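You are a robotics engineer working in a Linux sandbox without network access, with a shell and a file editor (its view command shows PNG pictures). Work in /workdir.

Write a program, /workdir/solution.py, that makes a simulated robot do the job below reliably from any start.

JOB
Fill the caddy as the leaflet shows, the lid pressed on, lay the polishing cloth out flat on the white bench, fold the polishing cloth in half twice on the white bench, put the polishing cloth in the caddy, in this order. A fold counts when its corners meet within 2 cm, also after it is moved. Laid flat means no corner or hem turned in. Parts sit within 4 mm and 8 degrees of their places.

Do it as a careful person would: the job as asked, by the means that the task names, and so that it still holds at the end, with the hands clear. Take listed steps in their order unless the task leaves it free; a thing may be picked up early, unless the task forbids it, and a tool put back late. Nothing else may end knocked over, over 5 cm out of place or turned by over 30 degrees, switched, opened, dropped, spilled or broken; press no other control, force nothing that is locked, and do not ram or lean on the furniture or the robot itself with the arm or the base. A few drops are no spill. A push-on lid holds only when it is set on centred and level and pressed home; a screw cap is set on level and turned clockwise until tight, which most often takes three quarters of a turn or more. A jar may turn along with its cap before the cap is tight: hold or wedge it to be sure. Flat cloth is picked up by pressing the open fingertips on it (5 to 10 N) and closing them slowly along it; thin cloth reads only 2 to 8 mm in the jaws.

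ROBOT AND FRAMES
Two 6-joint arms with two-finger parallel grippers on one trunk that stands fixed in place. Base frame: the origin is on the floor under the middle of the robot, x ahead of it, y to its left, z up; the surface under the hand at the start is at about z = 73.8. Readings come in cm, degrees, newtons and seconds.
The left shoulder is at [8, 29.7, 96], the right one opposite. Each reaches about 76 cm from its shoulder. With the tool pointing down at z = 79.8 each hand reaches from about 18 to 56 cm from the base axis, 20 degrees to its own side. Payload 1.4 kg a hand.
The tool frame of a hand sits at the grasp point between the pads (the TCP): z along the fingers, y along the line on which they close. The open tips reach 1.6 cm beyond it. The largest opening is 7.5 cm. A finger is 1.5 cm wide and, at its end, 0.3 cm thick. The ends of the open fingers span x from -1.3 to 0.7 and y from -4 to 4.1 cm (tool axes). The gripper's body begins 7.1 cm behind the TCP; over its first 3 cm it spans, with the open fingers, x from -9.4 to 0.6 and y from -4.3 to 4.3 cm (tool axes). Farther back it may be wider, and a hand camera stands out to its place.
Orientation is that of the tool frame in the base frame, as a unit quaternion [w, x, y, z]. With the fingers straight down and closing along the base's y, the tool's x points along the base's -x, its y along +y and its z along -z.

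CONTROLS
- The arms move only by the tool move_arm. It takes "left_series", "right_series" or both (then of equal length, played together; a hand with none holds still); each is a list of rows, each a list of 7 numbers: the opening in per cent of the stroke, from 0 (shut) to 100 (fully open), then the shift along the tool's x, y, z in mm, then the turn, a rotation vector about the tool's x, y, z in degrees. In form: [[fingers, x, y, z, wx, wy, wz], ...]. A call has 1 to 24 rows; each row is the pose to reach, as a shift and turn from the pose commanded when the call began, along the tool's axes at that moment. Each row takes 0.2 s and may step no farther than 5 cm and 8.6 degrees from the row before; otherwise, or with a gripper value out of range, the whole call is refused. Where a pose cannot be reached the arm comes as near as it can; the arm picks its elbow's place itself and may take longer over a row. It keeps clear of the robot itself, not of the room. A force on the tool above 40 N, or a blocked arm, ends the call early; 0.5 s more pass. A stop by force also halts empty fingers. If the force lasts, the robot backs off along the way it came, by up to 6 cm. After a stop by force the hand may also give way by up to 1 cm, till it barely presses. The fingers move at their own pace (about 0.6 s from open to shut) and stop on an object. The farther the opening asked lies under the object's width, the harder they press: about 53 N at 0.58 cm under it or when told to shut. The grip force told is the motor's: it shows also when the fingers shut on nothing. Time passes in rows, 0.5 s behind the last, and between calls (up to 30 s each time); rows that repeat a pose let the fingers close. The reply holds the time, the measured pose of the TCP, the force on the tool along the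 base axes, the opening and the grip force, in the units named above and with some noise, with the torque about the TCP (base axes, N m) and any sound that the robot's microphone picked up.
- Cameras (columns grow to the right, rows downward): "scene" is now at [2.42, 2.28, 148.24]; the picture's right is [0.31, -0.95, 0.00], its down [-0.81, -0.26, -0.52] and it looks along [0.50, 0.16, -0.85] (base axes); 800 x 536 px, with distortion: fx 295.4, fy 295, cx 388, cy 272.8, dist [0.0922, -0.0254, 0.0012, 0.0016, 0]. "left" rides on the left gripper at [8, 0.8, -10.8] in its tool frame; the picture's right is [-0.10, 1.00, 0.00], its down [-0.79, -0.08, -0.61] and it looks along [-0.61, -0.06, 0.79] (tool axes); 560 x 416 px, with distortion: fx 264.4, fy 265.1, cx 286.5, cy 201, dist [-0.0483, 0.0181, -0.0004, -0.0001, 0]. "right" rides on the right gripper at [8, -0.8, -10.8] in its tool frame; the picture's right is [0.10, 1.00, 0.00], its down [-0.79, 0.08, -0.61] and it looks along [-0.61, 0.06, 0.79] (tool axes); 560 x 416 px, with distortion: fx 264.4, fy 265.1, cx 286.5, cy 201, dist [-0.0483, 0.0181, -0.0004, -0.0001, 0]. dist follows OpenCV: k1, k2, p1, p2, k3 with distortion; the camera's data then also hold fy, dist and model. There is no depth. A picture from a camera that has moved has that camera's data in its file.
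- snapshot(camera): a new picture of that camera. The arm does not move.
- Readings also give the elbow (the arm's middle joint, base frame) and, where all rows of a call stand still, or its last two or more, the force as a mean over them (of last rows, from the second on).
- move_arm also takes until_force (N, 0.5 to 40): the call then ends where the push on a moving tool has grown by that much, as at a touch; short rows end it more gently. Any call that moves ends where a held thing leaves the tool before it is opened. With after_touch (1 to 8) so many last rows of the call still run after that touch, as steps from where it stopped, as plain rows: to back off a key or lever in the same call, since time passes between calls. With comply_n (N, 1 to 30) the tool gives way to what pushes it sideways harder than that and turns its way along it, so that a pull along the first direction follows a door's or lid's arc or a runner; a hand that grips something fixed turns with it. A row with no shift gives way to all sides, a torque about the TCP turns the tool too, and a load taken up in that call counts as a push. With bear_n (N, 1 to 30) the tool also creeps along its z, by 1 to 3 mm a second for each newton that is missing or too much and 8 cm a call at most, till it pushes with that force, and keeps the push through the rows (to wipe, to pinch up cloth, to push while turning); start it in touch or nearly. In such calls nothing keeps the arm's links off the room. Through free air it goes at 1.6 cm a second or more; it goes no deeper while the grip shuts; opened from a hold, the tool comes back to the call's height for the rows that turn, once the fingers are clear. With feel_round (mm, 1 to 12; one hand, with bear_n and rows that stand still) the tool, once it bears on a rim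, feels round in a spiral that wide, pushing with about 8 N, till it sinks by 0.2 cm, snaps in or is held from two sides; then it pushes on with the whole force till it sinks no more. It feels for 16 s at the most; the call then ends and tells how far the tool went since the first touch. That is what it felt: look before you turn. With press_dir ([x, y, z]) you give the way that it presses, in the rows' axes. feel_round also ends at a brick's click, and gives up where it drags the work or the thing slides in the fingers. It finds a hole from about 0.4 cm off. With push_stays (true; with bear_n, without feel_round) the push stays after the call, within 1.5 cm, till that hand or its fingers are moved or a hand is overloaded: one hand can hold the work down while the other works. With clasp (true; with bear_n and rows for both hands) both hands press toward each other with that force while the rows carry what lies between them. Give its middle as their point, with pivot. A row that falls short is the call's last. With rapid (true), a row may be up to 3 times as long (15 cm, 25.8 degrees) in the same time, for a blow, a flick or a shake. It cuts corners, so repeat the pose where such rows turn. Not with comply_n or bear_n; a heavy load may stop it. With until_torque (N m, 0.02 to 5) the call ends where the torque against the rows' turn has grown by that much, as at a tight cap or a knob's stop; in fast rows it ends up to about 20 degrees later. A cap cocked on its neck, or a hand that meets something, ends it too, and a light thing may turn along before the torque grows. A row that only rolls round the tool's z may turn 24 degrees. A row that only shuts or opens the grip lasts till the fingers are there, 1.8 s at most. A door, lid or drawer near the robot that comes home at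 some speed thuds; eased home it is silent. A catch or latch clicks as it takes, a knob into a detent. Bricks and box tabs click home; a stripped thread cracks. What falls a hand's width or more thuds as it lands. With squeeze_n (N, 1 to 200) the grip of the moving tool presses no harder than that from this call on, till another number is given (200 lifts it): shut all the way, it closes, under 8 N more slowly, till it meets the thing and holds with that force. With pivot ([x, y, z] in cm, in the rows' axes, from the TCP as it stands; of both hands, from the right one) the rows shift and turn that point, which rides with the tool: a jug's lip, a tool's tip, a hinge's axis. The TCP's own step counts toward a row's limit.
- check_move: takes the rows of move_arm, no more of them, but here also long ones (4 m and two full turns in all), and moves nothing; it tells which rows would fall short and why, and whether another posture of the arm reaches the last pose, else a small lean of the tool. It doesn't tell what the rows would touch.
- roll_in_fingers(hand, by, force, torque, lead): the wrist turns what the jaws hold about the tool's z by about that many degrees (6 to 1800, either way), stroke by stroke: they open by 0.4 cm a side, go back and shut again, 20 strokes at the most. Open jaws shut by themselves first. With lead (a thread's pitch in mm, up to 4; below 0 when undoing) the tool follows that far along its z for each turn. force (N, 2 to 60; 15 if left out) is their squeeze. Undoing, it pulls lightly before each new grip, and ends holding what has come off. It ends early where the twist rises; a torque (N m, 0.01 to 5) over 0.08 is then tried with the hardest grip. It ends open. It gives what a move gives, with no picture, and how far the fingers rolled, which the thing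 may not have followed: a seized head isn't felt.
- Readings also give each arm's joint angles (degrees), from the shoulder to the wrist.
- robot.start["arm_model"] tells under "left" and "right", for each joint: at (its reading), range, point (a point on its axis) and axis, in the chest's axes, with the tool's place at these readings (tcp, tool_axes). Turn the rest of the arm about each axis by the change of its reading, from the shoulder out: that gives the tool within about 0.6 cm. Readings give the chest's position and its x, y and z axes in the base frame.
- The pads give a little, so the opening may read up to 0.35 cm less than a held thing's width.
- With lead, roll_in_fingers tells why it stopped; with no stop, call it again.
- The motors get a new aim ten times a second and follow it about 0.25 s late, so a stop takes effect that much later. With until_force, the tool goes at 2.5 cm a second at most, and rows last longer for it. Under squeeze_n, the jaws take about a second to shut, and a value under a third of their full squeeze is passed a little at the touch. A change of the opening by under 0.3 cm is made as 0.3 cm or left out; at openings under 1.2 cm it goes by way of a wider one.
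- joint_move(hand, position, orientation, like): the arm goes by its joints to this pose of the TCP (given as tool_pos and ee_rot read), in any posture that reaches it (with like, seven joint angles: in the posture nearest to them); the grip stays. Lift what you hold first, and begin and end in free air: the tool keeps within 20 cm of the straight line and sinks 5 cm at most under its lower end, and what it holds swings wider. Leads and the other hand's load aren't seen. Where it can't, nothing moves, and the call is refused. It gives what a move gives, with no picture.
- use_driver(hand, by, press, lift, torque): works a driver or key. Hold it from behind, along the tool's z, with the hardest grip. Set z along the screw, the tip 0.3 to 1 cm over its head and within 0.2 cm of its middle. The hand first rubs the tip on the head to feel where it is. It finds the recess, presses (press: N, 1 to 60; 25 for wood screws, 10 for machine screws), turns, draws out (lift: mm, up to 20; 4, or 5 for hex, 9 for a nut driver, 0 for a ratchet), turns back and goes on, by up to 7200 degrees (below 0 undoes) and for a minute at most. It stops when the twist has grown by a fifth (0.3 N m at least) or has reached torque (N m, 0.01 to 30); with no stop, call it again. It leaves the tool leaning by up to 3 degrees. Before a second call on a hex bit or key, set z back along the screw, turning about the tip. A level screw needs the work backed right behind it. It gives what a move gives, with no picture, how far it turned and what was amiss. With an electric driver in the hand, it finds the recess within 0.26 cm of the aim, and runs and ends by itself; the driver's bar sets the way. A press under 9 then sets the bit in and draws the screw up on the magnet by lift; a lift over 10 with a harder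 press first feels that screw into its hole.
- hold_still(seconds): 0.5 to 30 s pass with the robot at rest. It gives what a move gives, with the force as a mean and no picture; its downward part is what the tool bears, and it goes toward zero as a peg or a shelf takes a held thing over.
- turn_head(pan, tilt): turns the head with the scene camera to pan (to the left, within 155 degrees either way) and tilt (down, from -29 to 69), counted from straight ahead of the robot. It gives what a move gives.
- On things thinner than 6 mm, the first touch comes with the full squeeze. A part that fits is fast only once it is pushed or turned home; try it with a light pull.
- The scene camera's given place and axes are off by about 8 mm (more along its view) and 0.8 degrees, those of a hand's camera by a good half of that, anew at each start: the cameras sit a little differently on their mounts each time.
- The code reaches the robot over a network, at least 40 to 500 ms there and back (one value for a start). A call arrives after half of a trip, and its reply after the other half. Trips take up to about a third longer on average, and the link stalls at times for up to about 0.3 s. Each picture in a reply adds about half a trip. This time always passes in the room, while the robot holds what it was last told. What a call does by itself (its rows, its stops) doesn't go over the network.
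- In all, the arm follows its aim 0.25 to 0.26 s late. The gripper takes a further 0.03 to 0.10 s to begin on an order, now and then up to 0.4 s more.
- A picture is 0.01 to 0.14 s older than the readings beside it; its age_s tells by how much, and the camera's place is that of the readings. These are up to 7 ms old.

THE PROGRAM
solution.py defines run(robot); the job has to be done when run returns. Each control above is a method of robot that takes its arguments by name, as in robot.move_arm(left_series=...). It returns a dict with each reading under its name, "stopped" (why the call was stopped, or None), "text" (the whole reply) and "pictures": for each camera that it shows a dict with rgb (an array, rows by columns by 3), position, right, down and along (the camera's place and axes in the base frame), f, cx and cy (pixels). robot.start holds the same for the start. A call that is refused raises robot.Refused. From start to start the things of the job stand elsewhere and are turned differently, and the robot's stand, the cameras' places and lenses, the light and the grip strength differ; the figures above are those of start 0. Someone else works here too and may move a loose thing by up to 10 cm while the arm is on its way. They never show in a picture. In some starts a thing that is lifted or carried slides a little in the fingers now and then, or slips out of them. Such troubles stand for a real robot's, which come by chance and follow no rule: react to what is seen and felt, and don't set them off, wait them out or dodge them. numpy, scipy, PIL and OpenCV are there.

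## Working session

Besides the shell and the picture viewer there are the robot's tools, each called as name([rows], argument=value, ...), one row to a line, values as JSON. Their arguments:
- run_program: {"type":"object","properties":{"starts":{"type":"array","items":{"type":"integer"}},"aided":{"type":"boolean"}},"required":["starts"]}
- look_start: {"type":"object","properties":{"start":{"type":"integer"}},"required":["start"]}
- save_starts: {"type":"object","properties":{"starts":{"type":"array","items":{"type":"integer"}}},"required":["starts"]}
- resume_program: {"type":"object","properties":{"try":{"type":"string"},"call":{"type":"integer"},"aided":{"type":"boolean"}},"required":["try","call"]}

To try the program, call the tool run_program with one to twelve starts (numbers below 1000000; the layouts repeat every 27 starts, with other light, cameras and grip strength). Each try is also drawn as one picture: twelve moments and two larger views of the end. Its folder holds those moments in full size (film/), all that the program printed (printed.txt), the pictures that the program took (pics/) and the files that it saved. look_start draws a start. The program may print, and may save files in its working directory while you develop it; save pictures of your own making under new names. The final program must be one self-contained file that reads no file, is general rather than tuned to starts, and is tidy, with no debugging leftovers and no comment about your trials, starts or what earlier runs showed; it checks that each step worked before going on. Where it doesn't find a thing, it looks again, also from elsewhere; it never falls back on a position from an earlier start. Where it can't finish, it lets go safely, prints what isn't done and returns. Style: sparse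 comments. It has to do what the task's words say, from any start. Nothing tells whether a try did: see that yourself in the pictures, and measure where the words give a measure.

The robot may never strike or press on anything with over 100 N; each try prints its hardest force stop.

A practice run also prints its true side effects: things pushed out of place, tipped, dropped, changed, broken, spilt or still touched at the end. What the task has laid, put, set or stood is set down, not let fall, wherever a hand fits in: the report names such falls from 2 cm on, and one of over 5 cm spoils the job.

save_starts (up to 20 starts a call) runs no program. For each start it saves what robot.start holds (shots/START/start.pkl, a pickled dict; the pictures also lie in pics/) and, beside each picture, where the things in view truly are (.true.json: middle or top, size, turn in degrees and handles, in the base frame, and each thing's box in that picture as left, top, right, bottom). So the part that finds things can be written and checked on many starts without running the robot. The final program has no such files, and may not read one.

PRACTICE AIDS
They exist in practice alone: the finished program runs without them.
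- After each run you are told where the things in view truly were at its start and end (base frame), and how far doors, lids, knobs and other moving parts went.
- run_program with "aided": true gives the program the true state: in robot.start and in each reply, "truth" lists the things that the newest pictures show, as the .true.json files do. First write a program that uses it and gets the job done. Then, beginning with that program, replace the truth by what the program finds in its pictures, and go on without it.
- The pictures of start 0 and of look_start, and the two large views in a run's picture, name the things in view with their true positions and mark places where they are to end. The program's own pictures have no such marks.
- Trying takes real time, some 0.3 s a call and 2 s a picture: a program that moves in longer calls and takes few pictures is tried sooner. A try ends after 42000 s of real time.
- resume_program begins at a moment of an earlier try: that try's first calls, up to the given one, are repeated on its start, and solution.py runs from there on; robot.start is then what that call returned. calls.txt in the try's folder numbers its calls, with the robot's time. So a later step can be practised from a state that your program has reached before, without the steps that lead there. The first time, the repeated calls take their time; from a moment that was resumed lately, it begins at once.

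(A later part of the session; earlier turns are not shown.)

```bash
cd /workdir/dev; cat hands.py outline.py
```

```text
# ---------------------------------------------------------------- pinching and carrying cloth

PINCH_TILTS = (0, 12, -12, 24, 35, -24, 46, -35)
LEAST_GAP = 0.07
MARGIN = 1.1
BANK = 50
WIDE = 7.0
FARTHEST = 80


def lowest_tip(R):
    """From the TCP to where the shut fingers would touch the bench."""
    tips = FINGER_OUTLINE[2:5] * [1, 0, 1] @ R.T
    weight = np.exp((tips[:, 2].min() - tips[:, 2]) / 0.25)
    return np.r_[(weight @ tips / weight.sum())[:2], tips[:, 2].min()]


def stance_at(point, azimuth, tilt=0.0, bank=0.0):
    return np.r_[point, azimuth, tilt, bank]


def moved(stance, shift):
    return np.r_[stance[:3] + shift, stance[3:]]


def banked(stance, bank):
    return np.r_[stance[:5], bank]


def gone_along(stance, corner, found):
    """The stance, gone along with a corner to where that was found."""
    offset = stance[:3] - corner.point
    point = found.at(offset @ corner.along, offset @ corner.inward)
    return np.r_[point[:2], stance[2], stance[3] + wrap(heading(found.inward) - heading(corner.inward)), stance[4:]]


def drawn_back(stance):
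    """From where the hand's camera has the spot in view."""
    return moved(stance, (UP - toward(stance[3]) * np.tan(np.radians(max(stance[4], 0)))) * 5.5)


def withdrawn(stance, outward):
    return moved(stance, outward * 3.8 + UP * 2.0) * [1, 1, 1, 1, 1, 0.7]


def clash(between):
    return 0.4 * max(0, 4 - between) ** 2 if between > 1.8 else np.inf


class Sweep(namedtuple("Sweep", "start end aside bite bank short low thickness width pointed hand tilt", defaults=[None, False, None, 0])):
    """A grip that leaves no kink: the lower finger slides along a hem, toward a corner, and gradually under it."""

    def stance(self, corner, along, inward, height, bank):
        point = corner.at(along, inward, height)
        ahead = heading(point - arm_root(self.hand))
        return stance_at(point, ahead + wrap(heading(corner.along) - ahead), self.tilt, bank * corner.spin)

    def opened(self, corner, along, inward, height, bank, gap=WIDE):
        """With the tip of the lower finger at this place."""
        slope = np.radians(bank)
        return self.stance(corner, along, inward + np.cos(slope) * gap / 2, height + np.sin(slope) * (gap / 2 + 0.3), bank)

    def watching(self, corner):
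        return self.stance(corner, *((4, -1) if self.width else (-1, 0)), 0, 0)

    def closing(self, corner, gap):
        rise = 1 - 0.7 * gap / WIDE
        return self.opened(corner.pointed() if self.pointed else corner, self.aside,
                           self.bite * np.sqrt(1 + self.pointed) + 0.3 * rise, rise, self.bank, gap)

    def course(self, corner, bank=15):
        steps = ((0, -0.6, 0, bank), (0.15, -0.6, -0.3, bank), (0.5, 0.4, -0.3, bank),
                 (0.8, self.bite - 0.6, -0.2, self.bank - 8), (1, self.bite, 0.3, self.bank))
        way = [self.opened(corner, self.start + share * (self.end - self.start), *rest) for share, *rest in steps]
        return way + [self.closing(corner, WIDE)]

    def holding(self, corner, back, rise, bank):
        """With the held hem over a corner's hem, or some way inward of it and higher."""
        return self.stance(corner.pointed() if self.pointed else corner, self.aside, self.short + back, self.low + rise, bank)


class Pincher(Packer):
    """Works with stances: the fingertips' place, then the tool's azimuth, tilt and bank."""

    def reach(self, hand, stance):
        """Joint readings for a stance, and how far the fingers have to lean outward to get there."""
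        ahead = heading(stance[:3] - arm_root(hand))
        axes = rot_z(np.clip(stance[3] - ahead, -118, 118)) @ rot_x(stance[5]) @ tool_axes(0, stance[4])

        def leaning(lean):
            R = rot_z(ahead) @ rot_y(-lean) @ axes
            T = pose(R, stance[:3] - lowest_tip(R))
            q = self.solve(hand, T, False)
            slack = np.minimum(q - JOINT_MIN - [0, 0, 12, 0, 0, 0], JOINT_MAX - q)[1:5].min()
            return q, 0.0 if slack > 2.5 else 0.01 + norm((self.world.tool(hand, q) - T)[:3, 3])

        misses = {}
        for lean in range(0, 100, 8):
            q, misses[lean] = leaning(lean)
            if not misses[lean]:
                for less in (4, 2, 1) if lean else ():
                    nearer, miss = leaning(lean - less)
                    q, lean = (q, lean) if miss else (nearer, lean - less)
                return q, lean
        lean = min(misses, key=misses.get)
        return leaning(lean)[0], lean if misses[lean] < 0.1 else np.inf

    def tips(self, hand):
        tool = self.tool(hand)
        return tool[:3, 3] + lowest_tip(tool[:3, :3])

    def eased(self, hand, stance):
        """The stance, banked away from the robot so that it needs less of a lean."""
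        away, best = np.sign(left_of(toward(stance[3])) @ (stance[:3] - arm_root(hand))), (np.inf, stance)
        for change in range(0, 64, 4):
            if change < best[0]:
                trial = banked(stance, stance[5] + away * change)
                best = min(best, (change + 2.5 * self.reach(hand, trial)[1], trial), key=by_score)
        return best[1]

    def strain(self, hand, way, exact):
        """How awkward it is for an arm to pass through these stances, the first ones with no lean. Also gives its balls."""
        qs, cost, inward = [], 0.0, np.sign(way[-1][5]) * left_of(toward(way[-1][3]))
        for stance in [*way, withdrawn(way[-1], -inward)]:
            q, lean = self.reach(hand, stance)
            low = stance[2] < self.world.level + 3.5
            twisted = max(abs(stance[3] - heading(stance[:3] - arm_root(hand))), abs(q[5]) + 2, 100) - 100
            if np.isinf(lean) or (low and twisted > 23) or (len(qs) < exact and lean > 3):
                return np.inf, None
            qs.append(q)
            cost += (lean / (35 if low else 200)) ** 2 + (twisted / (25 if low else 60)) ** 2
        if way[-1][5]:
            fingers = fk(hand, qs[-2])[:3, 2]
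            cost += (max(0, abs(way[-1][5]) - np.degrees(np.arctan2(fingers @ inward, -fingers[2]))) / 12) ** 1.5
        room = self.room(hand, qs, 1.5 if way[-1][5] else 4.0, skip=[OTHER[hand], "cloth"]).min()
        if exact > 1:
            room = min(room, *self.room(hand, qs[:exact], WIDE, skip=[OTHER[hand], "cloth"]))
        return (cost + 6 * max(0, 1 - room), [arm_balls(hand, q) for q in qs]) if room > 0.2 else (np.inf, None)

    def choose(self, ways, leeway, pinching=True, flip=0.0, passing=()):
        """Turns each hand within the leeway, and tilts it, so that its way can be gone. Gives (cost, ways)."""
        found = {}
        for hand, way in ways.items():
            way, found[hand] = np.array(way), []
            if norm((way[:, :3] - arm_root(hand)) * LEVEL).max() > FARTHEST:
                return np.inf, None
            roll = way[0, 3] - heading(way[0, :3] - arm_root(hand))
            trials = [(2 * (off / leeway) ** 2 + ((tilt - way[0, 4]) / 45) ** 2 + flip * turn / 180 + (BANK - bank) / 9, off, turn, tilt, bank)
                      for off in np.linspace(-leeway, leeway, 9 if leeway > 30 else 5) for turn in (0, 180)[:1 + pinching]
                      for tilt in PINCH_TILTS for bank in (BANK, 40, 30, 15)[:4 if way[-1, 5] else 1]]
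            for cost, off, turn, tilt, bank in sorted(trials):
                azimuths = way[:, 3] + (wrap(roll + off + turn) - roll if pinching else off)
                banks = np.r_[way[0, 5], np.clip(way[1:, 5], -bank, bank)] * (-1 if turn else 1)
                trial = np.c_[way[:, :3], azimuths, [tilt] * len(way), banks]
                strain, balls = self.strain(hand, trial, pinching)
                strain += max([clash(apart(balls[0], other)) for other in passing if balls], default=0)
                if strain < np.inf:
                    found[hand].append((cost + strain, {hand: trial}, balls))
                if len(found[hand]) >= (4 if passing else 16 * len(ways)):
                    break
            if not found[hand]:
                return np.inf, None
        if len(ways) == 1:
            return min(found[hand], key=by_score)[:2]
        best = (np.inf, None)
        for a, b in sorted(itertools.product(*found.values()), key=lambda pair: pair[0][0] + pair[1][0]):
            if a[0] + b[0] < best[0]:
                best = min(best, (a[0] + b[0] + clash(min(map(apart, a[2], b[2]))), {**a[1], **b[1]}), key=by_score)
        return best

    def carry(self, ways, step=2.0, free=False):
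        """Takes the hands together through their stances."""
        rows = {hand: [] for hand in ways}
        for goals in zip(*ways.values()):
            changes = np.array([goal - self.stance[hand] for hand, goal in zip(ways, goals)])
            count = int(max(norm(changes[:, :3]).max() / step, np.abs(changes[:, 3:]).max() / 6)) + 1
            for hand, goal in zip(ways, goals):
                between = np.linspace(self.stance[hand], goal, count + 1)[1:]
                rows[hand] += [(self.reach(hand, stance)[0], self.grip[hand]) for stance in between]
                self.stance[hand] = goal
        for _ in range(3):
            why = self.follow(rows, free)
            if not why or "left the tool" not in why:
                break
            done = np.argmin(sum(norm(np.array([q for q, _ in rows[hand]]) - self.q[hand]) for hand in ways))
            rows = {hand: series[done:] for hand, series in rows.items()}
        for hand in ways if why else []:
            self.stance[hand] = np.r_[self.tips(hand), self.stance[hand][3:]]
        return why

    def hover(self, hand, stance, opening):
        self.stance[hand] = drawn_back(stance)
        if self.travel(hand, self.reach(hand, self.stance[hand])[0], opening):
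            raise Slip(f"the {hand} hand didn't get to the cloth")

    def touch(self, hand, stance, force):
        """Sets the fingertips down and presses on."""
        self.carry({hand: [moved(stance, UP * 3), moved(stance, UP * 1.4)]}, 1.2, free=True)
        dbg("touch", self, hand, self.tips(hand) - self.stance[hand][:3])
        if norm((self.tips(hand) - stance[:3]) * LEVEL) > 0.2:
            self.carry({hand: [moved(stance, UP * 1.1)]}, free=True)
        self.carry({hand: [stance]}, 0.5)
        for _ in range(3):
            q = self.reach(hand, stance)[0]
            self.play({hand: [(self.pushing(hand, q, -UP * force), self.grip[hand])] * 2})
            sunk = stance[2] - self.tips(hand)[2]
            if sunk < 0.2:
                break
            stance = moved(stance, -UP * sunk)
        dbg("touch", self, hand, self.tips(hand) - self.stance[hand][:3])

    def bear(self, rows, force, **options):
        """Presses on through each hand's rows of (stance, opening)."""
        return self.play({hand: [(self.pushing(hand, self.reach(hand, stance)[0], -UP * force), gap) for stance, gap in series]
                          for hand, series in rows.items()}, **options)

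    def pinch(self, stances, inward, grip):
        """The outer finger pushes the cloth's edge up against the inner one; then the jaws shut in the air."""
        def closing(stance, gap):
            return moved(stance, inward * (opening - gap) / 2)

        opening = grip.bite + MARGIN
        for hand, stance in stances.items():
            self.touch(hand, stance, grip.force)
        for gap in np.linspace(opening, grip.half, 5)[1:]:
            for _ in range(3):
                if not self.bear({hand: [(closing(stance, gap), gap)] * 2 for hand, stance in stances.items()}, grip.force, squeeze_n=8):
                    break
        dbg("half", self, stances)
        stances = {hand: closing(stance, grip.half) for hand, stance in stances.items()}
        self.stance.update(stances)
        self.carry({hand: [moved(stance, (UP + inward * 0.75) * grip.lift)] for hand, stance in stances.items()}, 1.0)
        self.play({hand: [(self.order[hand], 0.0)] * 2 for hand in stances})
        self.carry({hand: [moved(stance, UP * 2 + inward * 1.5)] for hand, stance in stances.items()}, 1.0)
        dbg("pinch", self, stances)

    def sweep(self, grip, corner, bank):
        hand, start = grip.hand, grip.course(corner, bank)[0]
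        self.grip[hand] = WIDE
        self.touch(hand, start, 2)
        corner = corner.shifted(UP * (self.tips(hand)[2] - start[2]))
        if not self.carry({hand: grip.course(corner, bank)[1:]}, 0.5):
            dbg("tell", self, "under", hand, corner)
            self.follow({hand: [(self.reach(hand, grip.closing(corner, gap))[0], gap) for gap in np.linspace(WIDE, 1, 13)]}, False)
            self.stance[hand] = grip.closing(corner, 0)
            self.follow({hand: [(self.reach(hand, self.stance[hand])[0], 0.0)] * 3}, False, squeeze_n=8)
            self.jaws(hand, 0.0)
        dbg("sweep", self, hand, bank, self.gap(hand))

    def has_cloth(self, hand):
        return self.grip[hand] == 0 and self.gap(hand) > LEAST_GAP

    def let_go(self, hands, outward, opening=4.0):
        """Opens the jaws and draws them off the cloth's edge."""
        self.play({hand: [(self.order[hand], opening)] * 2 for hand in hands})
        ends = {hand: withdrawn(self.stance[hand], outward) for hand in hands}
        self.carry({hand: [end, np.r_[moved(end, UP * 5 - outward * 2)[:5], 0]] for hand, end in ends.items()}, 1.0)

    def make_way(self, ways):
        for hand, way in ways.items() if len(ways) == 1 else []:
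            self.park([OTHER[hand]], passing=[self.reach(hand, stance)[0] for stance in way])


# ---------------------------------------------------------------- the cloth's outline

CLOTH_SIDE = 29.7
FOLDED = 14.4
LEVEL = np.array([1.0, 1.0, 0.0])


def left_of(v):
    return np.cross(UP, v)


class Vertex:
    """A tip of the outline; square tells how much it looks like a free corner of the cloth."""

    def __init__(self, index, point, inward, square):
        self.index, self.point, self.inward, self.square = index, point, inward, square


class Corner:
    """A square corner, with the ways along one of its hems and inward from that hem."""

    def __init__(self, point, along, inward):
        self.point, self.along, self.inward = point, along, inward
        self.diagonal, self.spin = unit(along + inward), np.sign(left_of(along) @ inward)

    def at(self, along, inward, up=0.0):
        return self.point + self.along * along + self.inward * inward + UP * up

    def turned(self):
        return Corner(self.point, self.inward, self.along)

    def shifted(self, by):
        return Corner(self.point + by, self.along, self.inward)

    def swung(self, angle, pivot):
        R = rot_z(angle)
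        return Corner(pivot + R @ (self.point - pivot), R @ self.along, R @ self.inward)

    def pointed(self):
        """With its diagonal as the way inward."""
        return self.swung(-45 * self.spin, self.point)


def hems_of(quad):
    """Each side's two corners, anticlockwise."""
    return [(Corner(a, unit(b - a), left_of(unit(b - a))), Corner(b, unit(a - b), left_of(unit(b - a))))
            for a, b in zip(quad, np.roll(quad, -1, 0))]


def square_hems(T, side):
    return hems_of(apply(T, np.array([[-1, -1, 0], [1, -1, 0], [1, 1, 0], [-1, 1, 0]]) * side / 2))


def facing(hems):
    """Each corner with the one that it meets when the cloth is folded over from its hem."""
    return [list(zip(ends, mates[::-1])) for ends, mates in zip(hems, hems[2:] + hems[:2])]


class Outline:
    """The cloth's rim in one picture, laid onto a level plane; it runs anticlockwise."""

    CELL, STEP = 0.125, 0.25

    def __init__(self, view, plane, half, bare):
        self.plane, self.half = plane, np.array(half, float)
        grid = plane_grid(plane, half, self.CELL)
        px = view.project(grid)
        self.known = view.shows(px) & (apply(inv(view.T), grid)[..., 2] > 1) & (sample(np.float32(bare), px) > 0.5)
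        r, g, b = cv2.split(view.smooth / view.white.astype(np.float32))
        rich = (np.minimum(r, g) - b) / (0.5 * (r + g) + 0.04)
        rough = cloth_mask(view, bare & view.clear)
        full = np.median(rich[rough]) if rough.any() else 1.0
        near = cv2.dilate(np.uint8(rough), np.ones((5, 5), np.uint8))
        self.mask = ndimage.binary_fill_holes((sample(rich * near, px) > 0.42 * full) & self.known)
        shade = np.log(sample(r + g, px) + 0.05)
        self.relief = ndimage.gaussian_gradient_magnitude(shade, 1.5) / self.CELL
        self.area = self.mask.sum() * self.CELL ** 2
        self.inside = cv2.distanceTransform(np.uint8(np.pad(self.known, 1)), cv2.DIST_L2, 3)[1:-1, 1:-1] * self.CELL
        rims = cv2.findContours(np.uint8(self.mask), cv2.RETR_EXTERNAL, cv2.CHAIN_APPROX_NONE)[0]
        self.rims = [self.trace(rim) for rim in sorted(rims, key=cv2.contourArea, reverse=True) if len(rim) > 50]
        self.points, self.seen = self.rims[0] if self.rims else (np.zeros((0, 3)), np.zeros(0, bool))

    def trace(self, rim):
        cells = rim[::-1 if cv2.contourArea(rim, True) > 0 else 1, 0, ::-1].astype(float)
        cells = ndimage.gaussian_filter1d(cells, 1.2, axis=0, mode="wrap")
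        run = np.r_[0, np.cumsum(norm(np.diff(cells, axis=0)))] * self.CELL
        cells = np.column_stack([np.interp(np.arange(0, run[-1], self.STEP), run, c) for c in cells.T])
        return self.place(cells), sample(self.inside, cells[:, ::-1]) > 0.4

    def place(self, cells):
        return apply(self.plane, np.c_[cells * self.CELL - self.half, np.zeros(len(cells))])

    def cells(self, points):
        return ((apply(inv(self.plane), points)[..., :2] + self.half) / self.CELL)[..., ::-1]

    def share(self, points):
        """How many of these points show, and how many of those show cloth, as shares."""
        px = self.cells(points)
        known = sample(self.inside, px) > 0.2
        return known.mean(), (sample(np.float32(self.mask), px) * known).sum() / max(known.sum(), 1)

    def stretch(self, index, first, last):
        return self.points[(index + np.arange(round(first / self.STEP), round(last / self.STEP) + 1)) % len(self.points)]

    def vertices(self):
        P, found = self.points, []
        legs = [unit(np.roll(P, -k * 10, 0) - P) for k in (1, -1)]
        bend = np.degrees(np.arctan2(np.cross(legs[0], legs[1])[:, 2], (legs[0] * legs[1]).sum(1))) % 360
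        for i in np.flatnonzero((bend == ndimage.minimum_filter1d(bend, 17, mode="wrap")) & (bend < 145) & self.seen):
            ahead, behind = self.stretch(i, 0.75, 6), self.stretch(i, -6, -0.75)[::-1]
            ways = [unit(leg[-1] - leg[0]) for leg in (ahead, behind)]
            crooked = max(np.abs((leg - leg[0]) @ left_of(way)).max() for leg, way in zip((ahead, behind), ways))
            angle = np.degrees(np.arccos(ways[0] @ ways[1]))
            flaws = ((angle - 90) / 16) ** 2 + ((bend[i] - 94) / 18) ** 2 + (crooked / 0.4) ** 2
            found.append(Vertex(i, P[i], unit(legs[0][i] + legs[1][i]), 1 / (1 + flaws)))
        return found

    def bulge(self, a, b):
        """How far the rim strays from the straight line between two vertices."""
        count = len(self.points)
        between = self.points[(a.index + np.linspace(0, wrap(b.index - a.index, count), 40).astype(int)) % count]
        return np.abs((between - a.point) @ left_of(unit(b.point - a.point))).max()

    def quad(self):
        """The corners, anticlockwise, of the four straight sides that fit the rim best."""
        P, normals, offsets = self.points, [], []
        way = unit(np.roll(P, -8, 0) - np.roll(P, 8, 0))
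        yaw = np.degrees(np.angle(np.exp(4j * np.arctan2(way[:, 1], way[:, 0])).sum())) / 4
        for along in map(toward, yaw + np.arange(0, 360, 90)):
            x, y = (P[way @ along >= min(0.8, np.sort(way @ along)[-3])] @ axis for axis in (along, left_of(along)))
            slope, offset = 0.0, np.median(y)
            for scale in (1.0, 0.5, 0.3):
                slope, offset = np.polyfit(x, y, 1, w=1 / np.hypot(scale, y - slope * x - offset))
            normals.append((left_of(along) - slope * along)[:2])
            offsets.append(offset)
        return np.array([np.r_[np.linalg.pinv([normals[k - 1], normals[k]]) @ [offsets[k - 1], offsets[k]], P[0, 2]] for k in range(4)])

    def hems(self):
        return hems_of(self.quad())

    def hem(self, side):
        return min(self.hems(), key=lambda ends: ends[0].inward @ side)

    def lack(self, corner):
        """How far the cloth stays behind a square corner, along its diagonal."""
        return min(((P - corner.point) @ corner.diagonal).min() for P, _ in self.rims)

    def stray(self, a, b):
        """How far the rim strays from the side between two corners, apart from its ends."""
        run, off = np.array([a.along, a.inward]) @ (self.points - a.point).T
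        return np.abs(off[(run > 5.5) & (run < norm(a.point - b.point) - 5.5) & (off < 7)]).max(initial=0)

    def ruffle(self, a, b):
        """How much a ridge or edge shows along the inside of a side, as where the hem is turned in."""
        band = np.array([[a.at(run, off) for off in np.arange(1.2, 6, 0.2)] for run in np.linspace(3, norm(a.point - b.point) - 3, 30)])
        return np.median(sample(self.relief, self.cells(band)).max(1))

    def flaw(self, sides):
        """Over 1 if this isn't the cloth halved once toward each of the sides, or spread out but for its corners."""
        hems = self.hems()
        wrong = [norm(a.point - b.point) - (FOLDED if any(abs(a.along @ side) > 0.7 for side in sides) else CLOTH_SIDE) for a, b in hems]
        lack, stray = max(self.lack(a) for a, _ in hems), max(self.stray(a, b) for a, b in hems)
        dbg("flaw", self, wrong, lack, stray)
        return max(np.abs(wrong).max() / 1.3, lack / (1.5 if sides else 3.6), stray / 1.3)

    def tip(self, point, inward, within=3.5):
        """The outermost seen point of the rim near this one, or None."""
        best = None
        for P, seen in self.rims:
            depth = (P - point) @ inward
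            peak = depth == ndimage.minimum_filter1d(depth, 17, mode="wrap")
            for p in P[peak & ndimage.minimum_filter1d(seen, 3, mode="wrap") & (norm((P - point) * LEVEL) < within)]:
                best = p if best is None or norm(p - point) < norm(best - point) else best
        return best

    def corner(self, near, width=None):
        """Finds a square corner again by its hem and the edges that show at the hem's ends; or gives None."""
        if not self.rims:
            return None
        P = np.vstack([P[seen] for P, seen in self.rims])
        N = np.vstack([left_of(unit(np.roll(P, -3, 0) - np.roll(P, 3, 0)))[seen] for P, seen in self.rims])
        for band in (6.0, 3.5, 2.0, 1.0, 0.6, 0.5):
            edges = [near, near.turned()] + ([Corner(near.at(width, 0), near.inward, -near.along)] if width else [])
            rows, misses = [np.diag([0.05, 0.05, 6.0])], [np.zeros(3)]
            for edge in edges:
                run, off = np.array([edge.along, edge.inward]) @ (P - edge.point).T
                on = (np.abs(off) < band) & (N @ edge.inward > 0.9) & (run > 1 - band)
                on &= run < (9 if not width else width if edge is near else 5)
                on &= on.sum() >= 5
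                if edge is near and not on.any():
                    return None
                weight = 1 / np.hypot(1, run[on] / 4) / np.hypot(1, 3 * off[on] / band) / (1 if edge.point is near.point else 2)
                turn = left_of(P[on] - near.point) @ edge.inward
                rows.append(np.c_[np.tile(edge.inward[:2], (on.sum(), 1)), turn] * weight[:, None])
                misses.append(off[on] * weight)
            dx, dy, turn = np.linalg.lstsq(np.vstack(rows), np.concatenate(misses), rcond=None)[0]
            near = Corner(near.point + [dx, dy, 0], *np.array([near.along, near.inward]) @ rot_z(np.degrees(turn)).T)
        return near
```

```bash
cd /workdir/dev; sed -n 1,330p cloth.py
```

```text
# ---------------------------------------------------------------- laying out and folding

HANG = {1: 46.0, 2: 37.0}
Pinch = namedtuple("Pinch", "aside short low bank bite force half lift thick")
TIP = Pinch(aside=1.0, short=1.5, low=1.4, bank=0, bite=2.9, force=5, half=1.1, lift=0.6, thick=9)
HEM = Pinch(aside=3.3, short=1.0, low=1.9, bank=BANK, bite=3.0, force=6.5, half=1.4, lift=0.5, thick=0.55)
SINGLE = Sweep(start=11.8, end=2.8, aside=2.8, bite=1.7, bank=32, short=2.3, low=2.1, thickness=0.1)
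DOUBLE = Sweep(start=11.5, end=3.2, aside=3.2, bite=2.0, bank=42, short=2.5, low=2.3, thickness=0.245, width=FOLDED)
STACK = Sweep(start=11.5, end=2.5, aside=0.0, bite=2.5, bank=45, short=4.7, low=3.0, thickness=0.395, width=FOLDED, pointed=True)
ARC = ((16, 8), (10.5, 7.7), (5.5, 5), (1.8, 1.7), (0, 0))
SWING = ((90, 1.1), (75, 1.1), (60, 1.1), (45, 1.1), (30, 1.1), (15, 0.6), (0, 0))
RAISE = ((-0.5, 0, 45), (1, 6, 25), (5, 15, 0), (5, 26, 0))
TRAIL = ((18, 26, 0), (18.7, 16, 0), (11.5, 12, 10), (4, 5.5, 30), (0, 0, 45))


def first_fold(grip, corner, mate, tow):
    """Up and back, which tows the far hem into reach, and then over onto that hem."""
    lift = [grip.holding(corner, *step) for step in ((0, 1, grip.bank), (-0.3, 6, 30), (10.4 - tow, 14, 15))]
    return lift + [grip.holding(mate, back, rise, 3) for back, rise in ARC]


def second_fold(grip, corner, mate):
    """The loose corners go low round the middle of the loose hems, so that the first crease is never bent on edge."""
    far = grip.aside > FOLDED / 2
    pivot, way_round = mate.at(FOLDED * far, FOLDED), mate.spin * (-1 if far else 1)
    lifted = grip.holding(corner, 0.3, 0.6, grip.bank)
    swing = [grip.holding(mate.swung(way_round * angle, pivot), 0.3 * rise, rise, 40) for angle, rise in SWING]
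    return [lifted, moved((lifted + swing[0]) / 2, UP * 2.5)] + swing


def stowing(grip, corner, place):
    """The folded cloth is hung up by its four corners and trailed into the tray."""
    return [grip.holding(corner, *step) for step in RAISE] + [grip.holding(place, *step) for step in TRAIL]


def inward_turn(corners):
    """On which side of two held corners the cloth lay, seen from behind the hands: ahead (0) or behind (180)."""
    return 0 if left_of(corners["left"].along) @ corners["left"].inward > 0 else 180


class Folder(Pincher):
    def __init__(self, robot):
        super().__init__(robot)
        self.stance, self.released, self.sides, self.stale = {}, [], [], 0

    # Seeing

    def overview(self):
        view = self.look()
        for name in ("caddy", "stand"):
            if name not in self.world.on or self.observe(view, name, 0.6) < 0.35:
                self.track(view, name)
        return view

    def see_cloth(self):
        """The cloth's outline on the bench, from the head."""
        zone = self.bench @ pose(p=[-12, 0, 0.1])
        self.park(watch=plane_grid(zone @ pose(p=[0, 16, 0]), (22, 30), 4).reshape(-1, 3))
        pan, tilt = self.state["head pan, tilt"]
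        for turn in (0, 15, -15):
            if turn:
                self.read(self.robot.turn_head(pan=pan + turn, tilt=tilt))
            view = self.overview()
            bare = ~view.hull(apply(inv(view.T) @ self.world.place("caddy"), SHAPES["caddy"].corners), 2)
            outline = Outline(view, zone, (27, 49), bare)
            if outline.area > 30:
                self.heap = heap_points(view, self.bench, bare)
                dbg("cloth", self, outline, self.sides)
                return outline
        raise Trouble("the cloth wasn't found")

    def close_look(self, hand, point):
        view = self.look(hand)
        for name in ("caddy", "stand"):
            if name in self.world.on and self.in_sight(view, name) > 0.7:
                self.observe(view, name, 0.65)
        outline = Outline(view, pose(self.bench[:3, :3], self.grounded(point) + UP * 0.15), (20, 20), ~self.cover(view, "bench"))
        dbg("close", self, view, outline)
        return outline

    def grounded(self, point):
        return np.r_[point[:2], self.world.level]

    def crowding(self, points):
        """How badly cloth at these points would lie."""
        inside = apply(inv(self.bench), points)[:, 0].min() + BENCH_HALF[0]
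        return (max(0, 4.5 - self.distance(points + UP, ["cloth"]).min()) / 1.5) ** 2 + max(0, 2.5 - inside) ** 2

    def find_site(self):
        """Where to lay the cloth so that it can be folded, even if it comes to lie a little off; x is the way from the robot."""
        def rough(T):
            total = self.crowding(apply(T, square)) + (heading(T[:3, 0]) / 70) ** 2
            for hand in HANDS:
                corners = apply(T, np.array([[-1, SIDE[hand], 0], [1, SIDE[hand], 0]]) * 13.5)
                far = norm((corners - arm_root(hand)) * LEVEL)
                wall = BENCH_HALF[1] - apply(inv(self.bench), corners)[:, 1]
                total += (np.maximum([(far - 50) / 9, (far - 66) / 1.5, (28 - far) / 4, (16 - wall) / 5], 0) ** 2).sum()
            return total

        def misses(T):
            near = zip(HANDS, square_hems(T, CLOTH_SIDE)[3])
            return sum(next(self.grips_on(SINGLE._replace(hand=hand), corner), [12])[0] for hand, corner in near)

        square = plane_grid(pose(), [CLOTH_SIDE / 2] * 2, CLOTH_SIDE / 10).reshape(-1, 3)
        spots = plane_grid(pose(p=[-11, 19, 0]), (8, 12), 2).reshape(-1, 3)
        sites = [self.bench @ pose(rot_z(turn), spot) for spot in spots for turn in range(-30, 111, 10)]
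        best = (np.inf,)
        for cost, site in sorted(zip(map(rough, sites), sites), key=by_score)[:200]:
            for share, shift, turn in ((1, 0, 0), (0.2, -2, -6), (0.2, -2, 6), (0.2, 3, 0)):
                cost += share * misses(site @ pose(rot_z(turn), [shift, -turn / 3, 0])) if cost < best[0] else 0
            cost += min(self.plan_first(square_hems(site, CLOTH_SIDE))[0] / 2, 25) if cost + 1 < best[0] else 1
            best = min(best, (cost, site), key=by_score)
        dbg("site", self, *best)
        return best[1]

    # Laying out

    def take(self, stances, find, inward, grip):
        """Pinches the cloth where a close look shows it to be. Gives the stances used."""
        hands, used, deeper = list(stances), {}, 0.0
        for hand in hands:
            self.hover(hand, stances[hand], grip.bite + MARGIN)
        for _ in range(3):
            for hand in hands:
                used[hand] = find(hand, self.close_look(hand, stances[hand][:3]))
                if used[hand] is None:
                    raise Slip("the cloth wasn't where it had been seen")
            self.pinch({hand: moved(used[hand], inward * deeper) for hand in hands}, inward, grip)
            if not all(map(self.has_cloth, hands)):
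                grip = grip._replace(force=grip.force + 2, half=0.7 * grip.half, lift=0.5 * grip.lift)
                deeper += 0.6
            hands = [hand for hand in hands if not self.has_cloth(hand) or self.gap(hand) > grip.thick]
            for hand in hands:
                self.carry({hand: [moved(used[hand], UP * 0.8)]}, 1.0)
                self.jaws(hand, grip.bite + MARGIN)
                self.carry({hand: [drawn_back(used[hand])]})
            for hand in HANDS:
                self.sync(hand)
            if not hands:
                return used
        raise Slip("the cloth wasn't gripped")

    def take_tip(self, hand, stance, tip):
        def find(_, outline):
            point = outline.tip(tip.point, tip.inward)
            if point is not None:
                return moved(stance, (point - tip.point) * LEVEL)
            return stance if outline.share(stance[:3] + BALL)[1] > 0.3 else None

        stance = banked(stance, 4 * left_of(toward(stance[3])) @ tip.inward)
        self.take({hand: stance}, find, tip.inward, TIP)

    def take_hem(self, ways, corners):
        def find(hand, outline):
            found = outline.corner(corners[hand])
            dbg("corner", self, outline, corners[hand], found)
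            return found and gone_along(ways[hand][0], corners[hand], found)

        self.take({hand: way[0] for hand, way in ways.items()}, find, corners["left"].inward, HEM)

    def tip_stances(self, tips):
        """For pinching tips of the cloth. Two hands close across the line between them."""
        between, stances = np.mean([tip.point for tip in tips.values()], 0), {}
        for hand, tip in tips.items():
            along = unit(between - tip.point) if len(tips) == 2 else tip.inward
            bite = tip.inward * 0.8 + along * 0.9 if tip.square > 0.3 and len(tips) == 2 else tip.inward * 1.7
            stances[hand] = stance_at(self.grounded(tip.point + bite), heading(along))
        return stances

    def lift_ways(self, starts, middle):
        """Ways from these stances up to over the site, and down again there."""
        between = np.mean([start[:3] for start in starts.values()], 0)
        turn = wrap(heading(self.site[:3, 1]) - heading(starts["left"][:3] - between)) if len(starts) == 2 else 0.0
        stages = ((between, 0, 0), (0.5 * (between + middle), 20, 0.3),
                  (self.site[:3, 3], HANG[len(starts)], 1), (self.site[:3, 3], 1, 1))
        return {hand: [stance_at(self.grounded(at) + UP * height + rot_z(share * turn) @ (start[:3] - between), start[3] + share * turn)
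                       for at, height, share in stages] for hand, start in starts.items()}

    def hem_ways(self, outline, corners):
        """For lifting the cloth by a hem, clear of any corner that is turned in."""
        starts = {}
        for hand, corner in corners.items():
            point = corner.at(max(HEM.aside, 1.4 * outline.lack(corner) + 2.2), (HEM.bite - MARGIN) / 2)
            starts[hand] = stance_at(self.grounded(point), heading(corner.along), bank=4 * corner.spin)
        return self.choose(self.lift_ways(starts, outline.points.mean(0)), 24, flip=0.5)

    def best_hold(self, outline, luck):
        """What to lift the cloth by: best of all a straight, smooth hem, else tips."""
        tips = [tip for tip in outline.vertices() if apply(inv(self.bench), tip.point + tip.inward * 1.9)[0] > 0.5 - BENCH_HALF[0]]
        worth, middle = {}, outline.points.mean(0)
        for tip in tips:
            before = [square for point, square in self.released if norm((point - tip.point) * LEVEL) < 7]
            tip.square = max([tip.square] + [0.6 * square for square in before])
            worth[tip] = min(tip.square, 0.6) - (0.3 + 0.4 * self.stale) * bool(before) + luck()
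        holds = [(worth[tip] - 0.6, {hand: tip}) for tip in tips for hand in HANDS]
        for a, b in itertools.permutations(tips, 2):
            span, bulge = norm(a.point - b.point) / CLOTH_SIDE, outline.bulge(a, b)
            hem = min(span, 1) * (0.5 + min(max(a.square, b.square), 0.6)) / (1 + (bulge / 1.5) ** 2)
            if span > 0.4:
                holds.append((worth[a] + worth[b] + (hem if span < 1.07 else -1.0), {"left": a, "right": b}))
        hems = outline.hems() if outline.area > 0.7 * CLOTH_SIDE ** 2 else []
        for a, b in hems:
            lacks = outline.lack(a), outline.lack(b)
            if 0.92 < norm(a.point - b.point) / CLOTH_SIDE < 1.07 and outline.stray(a, b) < 1.0 and max(lacks) < 3.6:
                value = 4.2 - outline.ruffle(a, b) / min(outline.ruffle(*ends) for ends in hems) - 0.12 * sum(lacks) + luck()
                holds += [(value, dict(zip(HANDS, ends))) for ends in ((a, b), (b, a))]
        best = (-np.inf, None, None)
        for value, hold in sorted(holds, key=lambda entry: -entry[0]):
            if value > best[0]:
                if isinstance(hold.get("left"), Corner):
                    cost, ways = self.hem_ways(outline, hold)
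                else:
                    cost, ways = self.choose(self.lift_ways(self.tip_stances(hold), middle), 80, flip=0.5)
                dbg("hold", self, value, cost, hold)
                if value - 0.25 * cost > best[0]:
                    best = (value - 0.25 * cost, hold, ways)
        if best[1] is None:
            raise Trouble("no hand reaches the cloth")
        return best[1:]

    def span(self):
        return norm(self.stance["left"][:3] - self.stance["right"][:3])

    def stretch(self):
        """Moves the hands apart till the cloth holds them back."""
        def spans():
            return self.span(), norm(self.tips("left") - self.tips("right"))

        def widen(by):
            self.carry({hand: [moved(self.stance[hand], self.site[:3, 1] * SIDE[hand] * by / 2)] for hand in HANDS})

        asked, got = spans()
        while asked - got < 1.7 and got < 41 and all(map(self.has_cloth, HANDS)):
            widen(1.6)
            asked, got = spans()
        dbg("stretch", self, asked, got)
        widen(got + 0.7 - asked)

    def plan_trail(self, turns, runs, half, grip, ending):
        """The best way to lower the hanging cloth while drawing it along, so that it trails out flat.

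        Gives the ways, which go on as the ending says, and the corner that will lie behind each hand."""
        hands = [hand for hand in HANDS if self.has_cloth(hand)]
        across, trials = self.site[:3, 1], []
        drop = HANG[len(hands)] - 10
        for turn, aside, run, drag in itertools.product(turns, (0, 3, -3, 6, -6), runs, (12, 8, 4)):
            way = rot_z(turn) @ self.site[:3, 0]
            middle = self.site[:3, 3] + way * run + across * aside
            strip = plane_grid(pose(rot_z(heading(way)), middle), half, 1)
            cost = self.crowding(strip.reshape(-1, 3)) + max(0, 2 - self.distance(strip[0] - way * drag + UP, ["cloth"]).min())
            cost += (aside / 4) ** 2 + (3 * run / np.ptp(runs)) ** 2 - 2 * abs(way @ across) - drag / 2
            trials.append((cost, way, middle - way * half[0], drag))
        best = (np.inf,)
        for cost, way, hem, drag in sorted(trials, key=by_score):
            if cost + 3 < best[0]:
                ways, corners = {}, {}
                for hand in hands:
                    out = across * SIDE[hand] * (len(hands) - 1)
                    corners[hand] = Corner(hem + out * half[1], -out, way)
                    azimuth, tilt = self.stance[hand][3:5]
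                    azimuth += wrap(heading(way) + 90 - azimuth, 180)
                    ways[hand] = [stance_at(corners[hand].at(grip.aside, x, drop + z), azimuth, tilt) for x, z in ((-drag, 2), (4, -2.7))]
                    ways[hand] += ending(corners[hand], azimuth)
                strain, ways = self.choose(ways, 24 if grip.bank else 80, pinching=False)
                best = min(best, (cost + strain, ways, corners), key=by_score)
        if np.isinf(best[0]):
            raise Slip("there is no way to lay the cloth")
        dbg("lay", self, *best[:2])
        return best[1:]

    def settle(self, ways):
        """Goes to the start of the ways and lets the hanging cloth swing out."""
        self.carry({hand: way[:1] for hand, way in ways.items()}, 1.2, free=True)
        self.read(self.robot.hold_still(seconds=2.5))

    def onto(self, corner, grip, azimuth, course):
        """The way on which a held hem comes down onto a corner, with the fingers pointing ever more toward the cloth."""
        azimuth += wrap(heading(corner.inward) + 90 - azimuth, 180)
        bank = grip.bank * np.sign(left_of(toward(azimuth)) @ corner.inward)
        return [stance_at(corner.at(grip.aside, grip.short + back, grip.low + z), azimuth, bank=bank * share) for back, z, share in course]

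    def lay(self, hands, turns, grip):
        def ending(corner, azimuth):
            return self.onto(Corner(corner.at(0, length), corner.along, -corner.inward), grip, azimuth, ((6, 3.5, 0.7), (0, 0, 1)))

        length = HANG[len(hands)] - 7
        width = self.span() + 2 * grip.aside if len(hands) == 2 else 12.0
        ways, corners = self.plan_trail(turns, range(-6, 9, 3), (length / 2, width / 2), grip, ending)
        self.settle(ways)
        self.carry({hand: way[1:] for hand, way in ways.items()})
        self.let_go(hands, corners[hands[0]].inward)
        return {hand: way[-1, :3] for hand, way in ways.items()}

    def spread(self, outline, luck, turn_over):
        """Lifts the cloth by one or two tips and lays it down again, more open than before."""
        hold, ways = self.best_hold(outline, luck)
        by_hem = isinstance(hold.get("left"), Corner)
        squares = {hand: 0.6 if by_hem else tip.square for hand, tip in hold.items()}
        self.released = [(tip.point, 0.0) for tip in hold.values()]
        if by_hem:
            self.take_hem(ways, hold)
        for hand in [] if by_hem else sorted(hold, key=lambda hand: -squares[hand]):
            self.take_tip(hand, ways[hand][0], hold[hand])
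        self.carry({hand: way[1:3] for hand, way in ways.items()})
        if len(hold) == 2:
            self.stretch()
        hands = [hand for hand in hold if self.has_cloth(hand)]
        if not hands:
            raise Slip("the cloth has slipped")
        self.park([hand for hand in hold if hand not in hands])
        if len(hands) == 2 and by_hem:
            ends = self.lay(hands, [inward_turn(hold) + 180 * (not turn_over)], HEM)
        else:
            ends = self.lay(hands, range(0, 360, 180 if len(hands) == 2 else 30), TIP)
        self.released = [(ends[hand], squares[hand]) for hand in hands]

    def skim(self, hand, stance, outward):
        """Opens the jaws on the cloth: one finger pins it, while the other skims outward over it."""
        self.touch(hand, stance, 6)
        self.play({hand: [(self.pushing(hand, self.reach(hand, moved(self.stance[hand], outward * 0.6 * gap))[0], -UP * 6), gap)
                          for gap in np.linspace(self.grip[hand], STROKE, 12)[1:]]})
        self.stance[hand] = moved(stance, outward * 0.6 * STROKE)
        self.carry({hand: [moved(self.stance[hand], UP * 4), drawn_back(stance)]})

    def smooth(self, corner):
        """Looks closely at a corner and strokes it open if need be. Gives whether it lies open."""
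        start = stance_at(self.grounded(corner.point + corner.diagonal * 5), heading(corner.diagonal) + 90)
        cost, ways = min((self.choose({hand: [start]}, 28, flip=0.5) for hand in HANDS), key=by_score)
```

```bash
cd /workdir/dev; sed -n 331,620p cloth.py
```

```text
        dbg("lay", self, cost, ways)
        if not ways:
            return None
        (hand, (start,)), = ways.items()
        start[5] = -3 * np.sign(left_of(toward(start[3])) @ corner.diagonal)
        self.make_way(ways)
        self.hover(hand, start, 0.5)
        for stroked in (False, True):
            outline = self.close_look(hand, corner.point)
            found = outline.corner(corner)
            dbg("corner", self, outline, corner, found); dbg("lack", self, found and float(outline.lack(found)))
            if not found:
                return None
            if stroked or outline.lack(found) < 0.9:
                return outline.lack(found) < 1.35
            start[:3] = self.grounded(found.point + found.diagonal * np.clip(2 * outline.lack(found) + 1.5, 4.5, STROKE))
            self.skim(hand, start, np.sign(start[5]) * left_of(toward(start[3])))
            self.jaws(hand, 0.5)

    def corners_open(self, outline):
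        seen = [(self.smooth(corner), outline.lack(corner) < 1.2) for corner, _ in outline.hems()]
        return all(afar if close is None else close for close, afar in seen)

    # Planning the folds

    def grips_on(self, grip, corner, onward=lambda grip: []):
        """The tilts at which a hand can sweep a hem and go on, as (cost, grip, the arm's balls on the way)."""
        for cost, tilt in ((0, 0), (0.3, 12), (2.5, 24)) if grip.width else ((0, 12), (1.5, 24), (1.5, 0)):
            grip = grip._replace(tilt=tilt)
            course = grip.course(corner)
            strain, balls = self.strain(grip.hand, course + onward(grip), len(course))
            if balls:
                yield cost + strain, grip, balls

    def plan_pin(self, hand, point, corner, balls):
        """How a hand holds the cloth down while the other sweeps a hem. Gives (cost, stance)."""
        cost, ways = self.choose({hand: [stance_at(point + UP * 0.2, heading(-corner.inward), 24)]}, 80, flip=2, passing=balls[:6])
        return cost, ways and ways[hand][0]

    def plan_first(self, hems):
        """Gives (cost, each hand's grip with its corner and that one's mate, how far to tow)."""
        def options(hand, corner, mate, less):
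            grip = SINGLE._replace(hand=hand, start=SINGLE.start - less)
            return [(cost, (grip, corner, mate), balls)
                    for cost, grip, balls in self.grips_on(grip, corner, lambda grip: first_fold(grip, corner, mate, tow))]

        best = (np.inf,)
        for pairs, tow in itertools.product(facing(hems), (16, 12, 8, 3)):
            holds = [(hand, corner, mate.shifted(mate.inward * (tow - 1))) for hand, (corner, mate) in zip(HANDS, pairs)]
            strip = np.array([holds[0][2].at(0, FOLDED), holds[1][2].at(0, FOLDED), holds[1][2].point, holds[0][2].point])
            cost = self.crowding(np.linspace(strip, np.roll(strip, 1, 0), 8).reshape(-1, 3))
            holds.sort(key=lambda hold: hold[1].along @ unit(hold[1].point - arm_root(hold[0])))
            both = itertools.product(options(*holds[0], 0), options(*holds[1], 3)) if cost + 1 < best[0] else []
            strain, *plan = min(((a[0] + b[0] + clash(min(map(apart, a[2][5:6] * 5 + a[2][5:], b[2]))), a[1], b[1]) for a, b in both),
                                key=by_score, default=(np.inf,))
            if cost + strain + 0.5 < best[0]:
                cost += strain + min(self.plan_second(hems_of(strip), pairs[0][0].inward)[0], 30)
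                best = min(best, (cost, plan, tow), key=by_score)
        return best

    def plan_second(self, hems, side):
        """Gives (cost, grip, corner, its mate, the other hand's stance)."""
        best = (np.inf,)
        for (corner, mate), hand in itertools.product(sum(facing(hems), []), HANDS):
            if abs(corner.along @ side) < 0.7:
                continue
            grip = DOUBLE._replace(hand=hand, aside=FOLDED - 4.5 if corner.along @ side > 0 else DOUBLE.aside)
            for cost, grip, balls in self.grips_on(grip, corner, lambda grip: second_fold(grip, corner, mate)):
                if cost + 0.3 < best[0]:
                    extra, pin = self.plan_pin(OTHER[hand], corner.at(FOLDED / 2, 17), corner, balls)
                    best = min(best, (cost + extra, grip, corner, mate, pin), key=by_score)
        return best

    def tray_corners(self, spin):
        caddy = self.world.place("caddy")
        middle = pose(caddy[:3, :3], self.grounded(apply(caddy, TRAY_MIDDLE)))
        return [corner for corner in sum(square_hems(middle, FOLDED), ()) if corner.spin == spin]

    def plan_stow(self, loose):
        """Gives (cost, grip, corner, which of the tray's corners it goes to, the other hand's stance)."""
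        best = (np.inf,)
        for corner, hand in itertools.product((loose, loose.turned()), HANDS):
            for cost, grip, balls in self.grips_on(STACK._replace(hand=hand), corner):
                if cost + 0.3 < best[0]:
                    extra, pin = self.plan_pin(OTHER[hand], corner.at(FOLDED / 2, 12), corner, balls)
                    for index, place in enumerate(self.tray_corners(corner.spin) if cost + extra < best[0] else []):
                        strain = self.strain(hand, stowing(grip, corner, place), 0)[0]
                        best = min(best, (cost + extra + strain, grip, corner, index, pin), key=by_score)
        return best

    def plan_shove(self, loose):
        """How to push and turn the folded cloth so that it can be stowed. Gives (cost, hand, way, turn)."""
        start, trials = self.grounded(loose.at(FOLDED / 2, FOLDED / 2)), []
        root = min(map(arm_root, HANDS), key=lambda root: norm(root - self.world.place("caddy")[:3, 3]))
        rim = np.array([toward(angle) for angle in range(0, 360, 20)]) * 0.65 * FOLDED
        for spot, hand, extra in itertools.product(plane_grid(pose(p=start), (12, 12), 4).reshape(-1, 3), HANDS, (0, 25, -25, 50, -50)):
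            turn = wrap(heading(spot - root) + extra - heading(loose.diagonal))
            ahead = heading((start + spot) / 2 - arm_root(hand))
            for tilt in (0, 15, 30):
                way = np.linspace(stance_at(start, ahead - turn / 2, tilt), stance_at(spot, ahead + turn / 2, tilt), 5)
                if not any(self.reach(hand, stance)[1] for stance in way[[0, -1]]):
                    cost = self.crowding(spot + rim) + norm(spot - start) / 15 + abs(turn) / 90 + (abs(extra) + tilt) / 50
                    trials.append((cost + max(0, norm((spot - root) * LEVEL) - 54) / 3, hand, way, turn))
                    break
        best = (np.inf,)
        for count, (cost, hand, way, turn) in enumerate(sorted(trials, key=by_score)[:80]):
            if cost + count / 5 < best[0] and self.strain(hand, way, 1)[0] < 3:
                stows = [self.plan_stow(loose.swung(turn + error, start).shifted(way[-1, :3] - start))[0] for error in (-8, 8)]
                best = min(best, (cost + min(stows) + min(np.ptp(np.minimum(stows, 99)), 6) / 2, hand, way, turn), key=by_score)
        return best

    # Folding and stowing

    def find_corner(self, grip, corner):
        outline = self.close_look(grip.hand, corner.point)
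        found = outline.corner(corner, grip.width)
        dbg("corner", self, outline, corner, found)
        return found

    def take_layers(self, grip, corner):
        """Sweeps a hem till all its layers are in the jaws. Gives the corner as it was seen."""
        hand = grip.hand
        for bank in (15, 20, 12, 25):
            found = self.find_corner(grip, corner)
            if not found or norm(found.point - corner.point) > 4:
                raise Slip("the cloth wasn't where it had been seen")
            corner = found
            self.sweep(grip, corner, bank)
            if self.has_cloth(hand) and self.gap(hand) > grip.thickness:
                return corner
            self.carry({hand: [moved(self.stance[hand], UP)]})
            self.let_go([hand], -corner.inward)
            self.sync(hand)
            self.carry({hand: [drawn_back(grip.watching(corner))]})
        raise Blocked("the cloth's hem wasn't gripped")

    def take_pinned(self, grip, corner, pin):
        other = OTHER[grip.hand]
        self.hover(grip.hand, grip.watching(corner), WIDE)
        self.hover(other, pin, WIDE)
        self.touch(other, pin, 4)
        try:
            return self.take_layers(grip, corner)
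        finally:
            self.carry({other: [moved(pin, UP * 6 + corner.inward * 3)]})

    def lead(self, ways, step=1.2):
        self.carry({hand: [self.eased(hand, stance) for stance in way] for hand, way in ways.items()}, step, free=True)
        if not all(map(self.has_cloth, ways)):
            raise Slip("the cloth has slipped")

    def close_fold(self, hands, mate):
        self.lead({hand: [self.stance[hand]] for hand in hands})
        dbg("tell", self, "down", hands[0], mate)
        self.let_go(hands, -mate.inward, 6.5 - max(0, self.stance[hands[0]][5] * mate.spin) / 20)
        dbg("tell", self, "off", hands[0], mate)
        self.sides.append(-mate.inward)

    def fold_once(self, outline):
        cost, *plan = self.plan_first(outline.hems())
        dbg("fold", self, cost, plan)
        if np.isinf(cost):
            raise Blocked("the cloth lies badly for folding")
        holds, tow = plan
        for grip, corner, _ in holds:
            self.hover(grip.hand, grip.watching(corner), WIDE)
        holds = [(grip, self.take_layers(grip, corner), mate) for grip, corner, mate in holds]
        span = self.span()
        for stage in (slice(1), slice(1, 5), slice(5, 6), slice(6, 7), slice(7, 8)):
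            if stage.stop > 5:
                holds = [(grip, corner, self.find_corner(grip, mate) or mate) for grip, corner, mate in holds]
            ways = {hold[0].hand: np.array(first_fold(*hold, tow)[stage]) for hold in holds}
            between = ways["left"][:, :3] - ways["right"][:, :3]
            for hand, way in ways.items():
                way[:, :3] += SIDE[hand] * (unit(between) * span - between) / 2
            self.lead(ways)
            for hand in HANDS:
                self.sync(hand)
        self.close_fold(list(ways), holds[0][2])

    def fold_again(self, outline):
        cost, *plan = self.plan_second(outline.hems(), self.sides[0])
        dbg("fold", self, cost, plan)
        if np.isinf(cost):
            raise Blocked("the cloth lies badly for folding")
        grip, corner, mate, pin = plan
        self.make_way({grip.hand: [grip.watching(mate)]})
        self.hover(grip.hand, grip.watching(mate), WIDE)
        mate = self.find_corner(grip, mate)
        if not mate:
            raise Slip("the cloth wasn't where it had been seen")
        way = second_fold(grip, self.take_pinned(grip, corner, pin), mate)
        self.lead({grip.hand: way[:1]})
        self.sync(grip.hand)
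        dbg("tell", self, "lift", grip.hand, corner)
        self.make_way({grip.hand: way})
        self.lead({grip.hand: way[1:]}, 1.0)
        self.close_fold([grip.hand], mate)

    def shove(self, hand, way, turn):
        self.make_way({hand: way})
        self.hover(hand, way[0], STROKE)
        self.touch(hand, way[0], 4)
        self.bear({hand: [(stance, STROKE) for stance in np.linspace(way[0], way[-1], 36)]}, 4)
        self.stance[hand] = way[-1]
        self.carry({hand: [drawn_back(way[-1])]})
        self.sides[:] = [rot_z(turn) @ side for side in self.sides]

    def stow(self, outline):
        """Lays the folded cloth in the tray, or turns it for that. Gives whether it is in."""
        loose = max(outline.hem(self.sides[0]), key=lambda corner: corner.point @ self.sides[1])
        self.sides[:] = -loose.inward, -loose.along
        cost, *plan = self.plan_stow(loose)
        dbg("fold", self, cost, plan)
        if cost > 5:
            better, *shove = self.plan_shove(loose)
            dbg("lay", self, better, shove and {shove[0]: shove[1]})
            if better + 1 < cost:
                self.shove(*shove)
                return False
        if np.isinf(cost):
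            raise Blocked("the folded cloth can't be brought to the caddy")
        grip, corner, index, pin = plan
        corner = self.take_pinned(grip, corner, pin)
        for stage in (slice(1), slice(1, len(RAISE))):
            way = stowing(grip, corner, self.tray_corners(corner.spin)[index])
            self.lead({grip.hand: way[stage]})
            self.sync(grip.hand)
            dbg("tell", self, "lift", grip.hand, corner)
            self.make_way({grip.hand: way})
        self.overview()
        place = self.tray_corners(corner.spin)[index]
        ways = {grip.hand: stowing(grip, corner, place)[len(RAISE):]}
        self.settle(ways)
        self.lead(ways, 1.0)
        dbg("tell", self, "down", grip.hand, place)
        self.let_go([grip.hand], -place.diagonal)
        dbg("tell", self, "off", grip.hand, place)
        return True

    def put_down(self):
        """After a mishap: lowers what the hands hold of the cloth onto the bench."""
        hands = [hand for hand in HANDS if self.has_cloth(hand)]
        if hands:
            self.carry({hand: [np.r_[self.grounded(self.stance[hand]) + UP * 1.5, self.stance[hand][3:]]] for hand in hands})
            self.let_go(hands, np.zeros(3))

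    def lay_flat(self, outline, anew):
        """Lifts and lays the cloth till it lies flat with no corner or hem turned in. Gives its outline."""
        self.site = self.find_site()
        area, dice = 0.0, np.random.default_rng(0)
        for lays in range(20):
            square = outline.flaw([]) < 1 + 0.03 * lays and (lays or not anew)
            if square:
                flat = self.corners_open(outline)
                outline = self.see_cloth()
                if flat:
                    return outline
            self.stale, area = (self.stale + 1) * (abs(outline.area - area) < 40), outline.area
            try:
                self.spread(outline, lambda: dice.normal(0, 0.03 + 0.06 * self.stale), square)
            except Slip as slip:
                dbg("slip", self, slip)
                self.put_down()
            outline = self.see_cloth()
        raise Trouble("the cloth doesn't lie flat")

    def pack_cloth(self):
        """Takes the cloth on, step by step, from whatever state it is seen in."""
        sides, astray = self.sides, False
        for _ in range(20):
            outline = self.see_cloth()
            while sides and (astray or outline.flaw(sides) > 1):
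                sides.pop()
            try:
                if not sides:
                    self.fold_once(self.lay_flat(outline, astray))
                elif len(sides) == 1:
                    self.fold_again(outline)
                elif self.stow(outline):
                    return
                astray = False
            except Slip as slip:
                dbg("slip", self, slip)
                astray = isinstance(slip, Blocked)
                self.put_down()
        raise Trouble("the cloth isn't folded")
```

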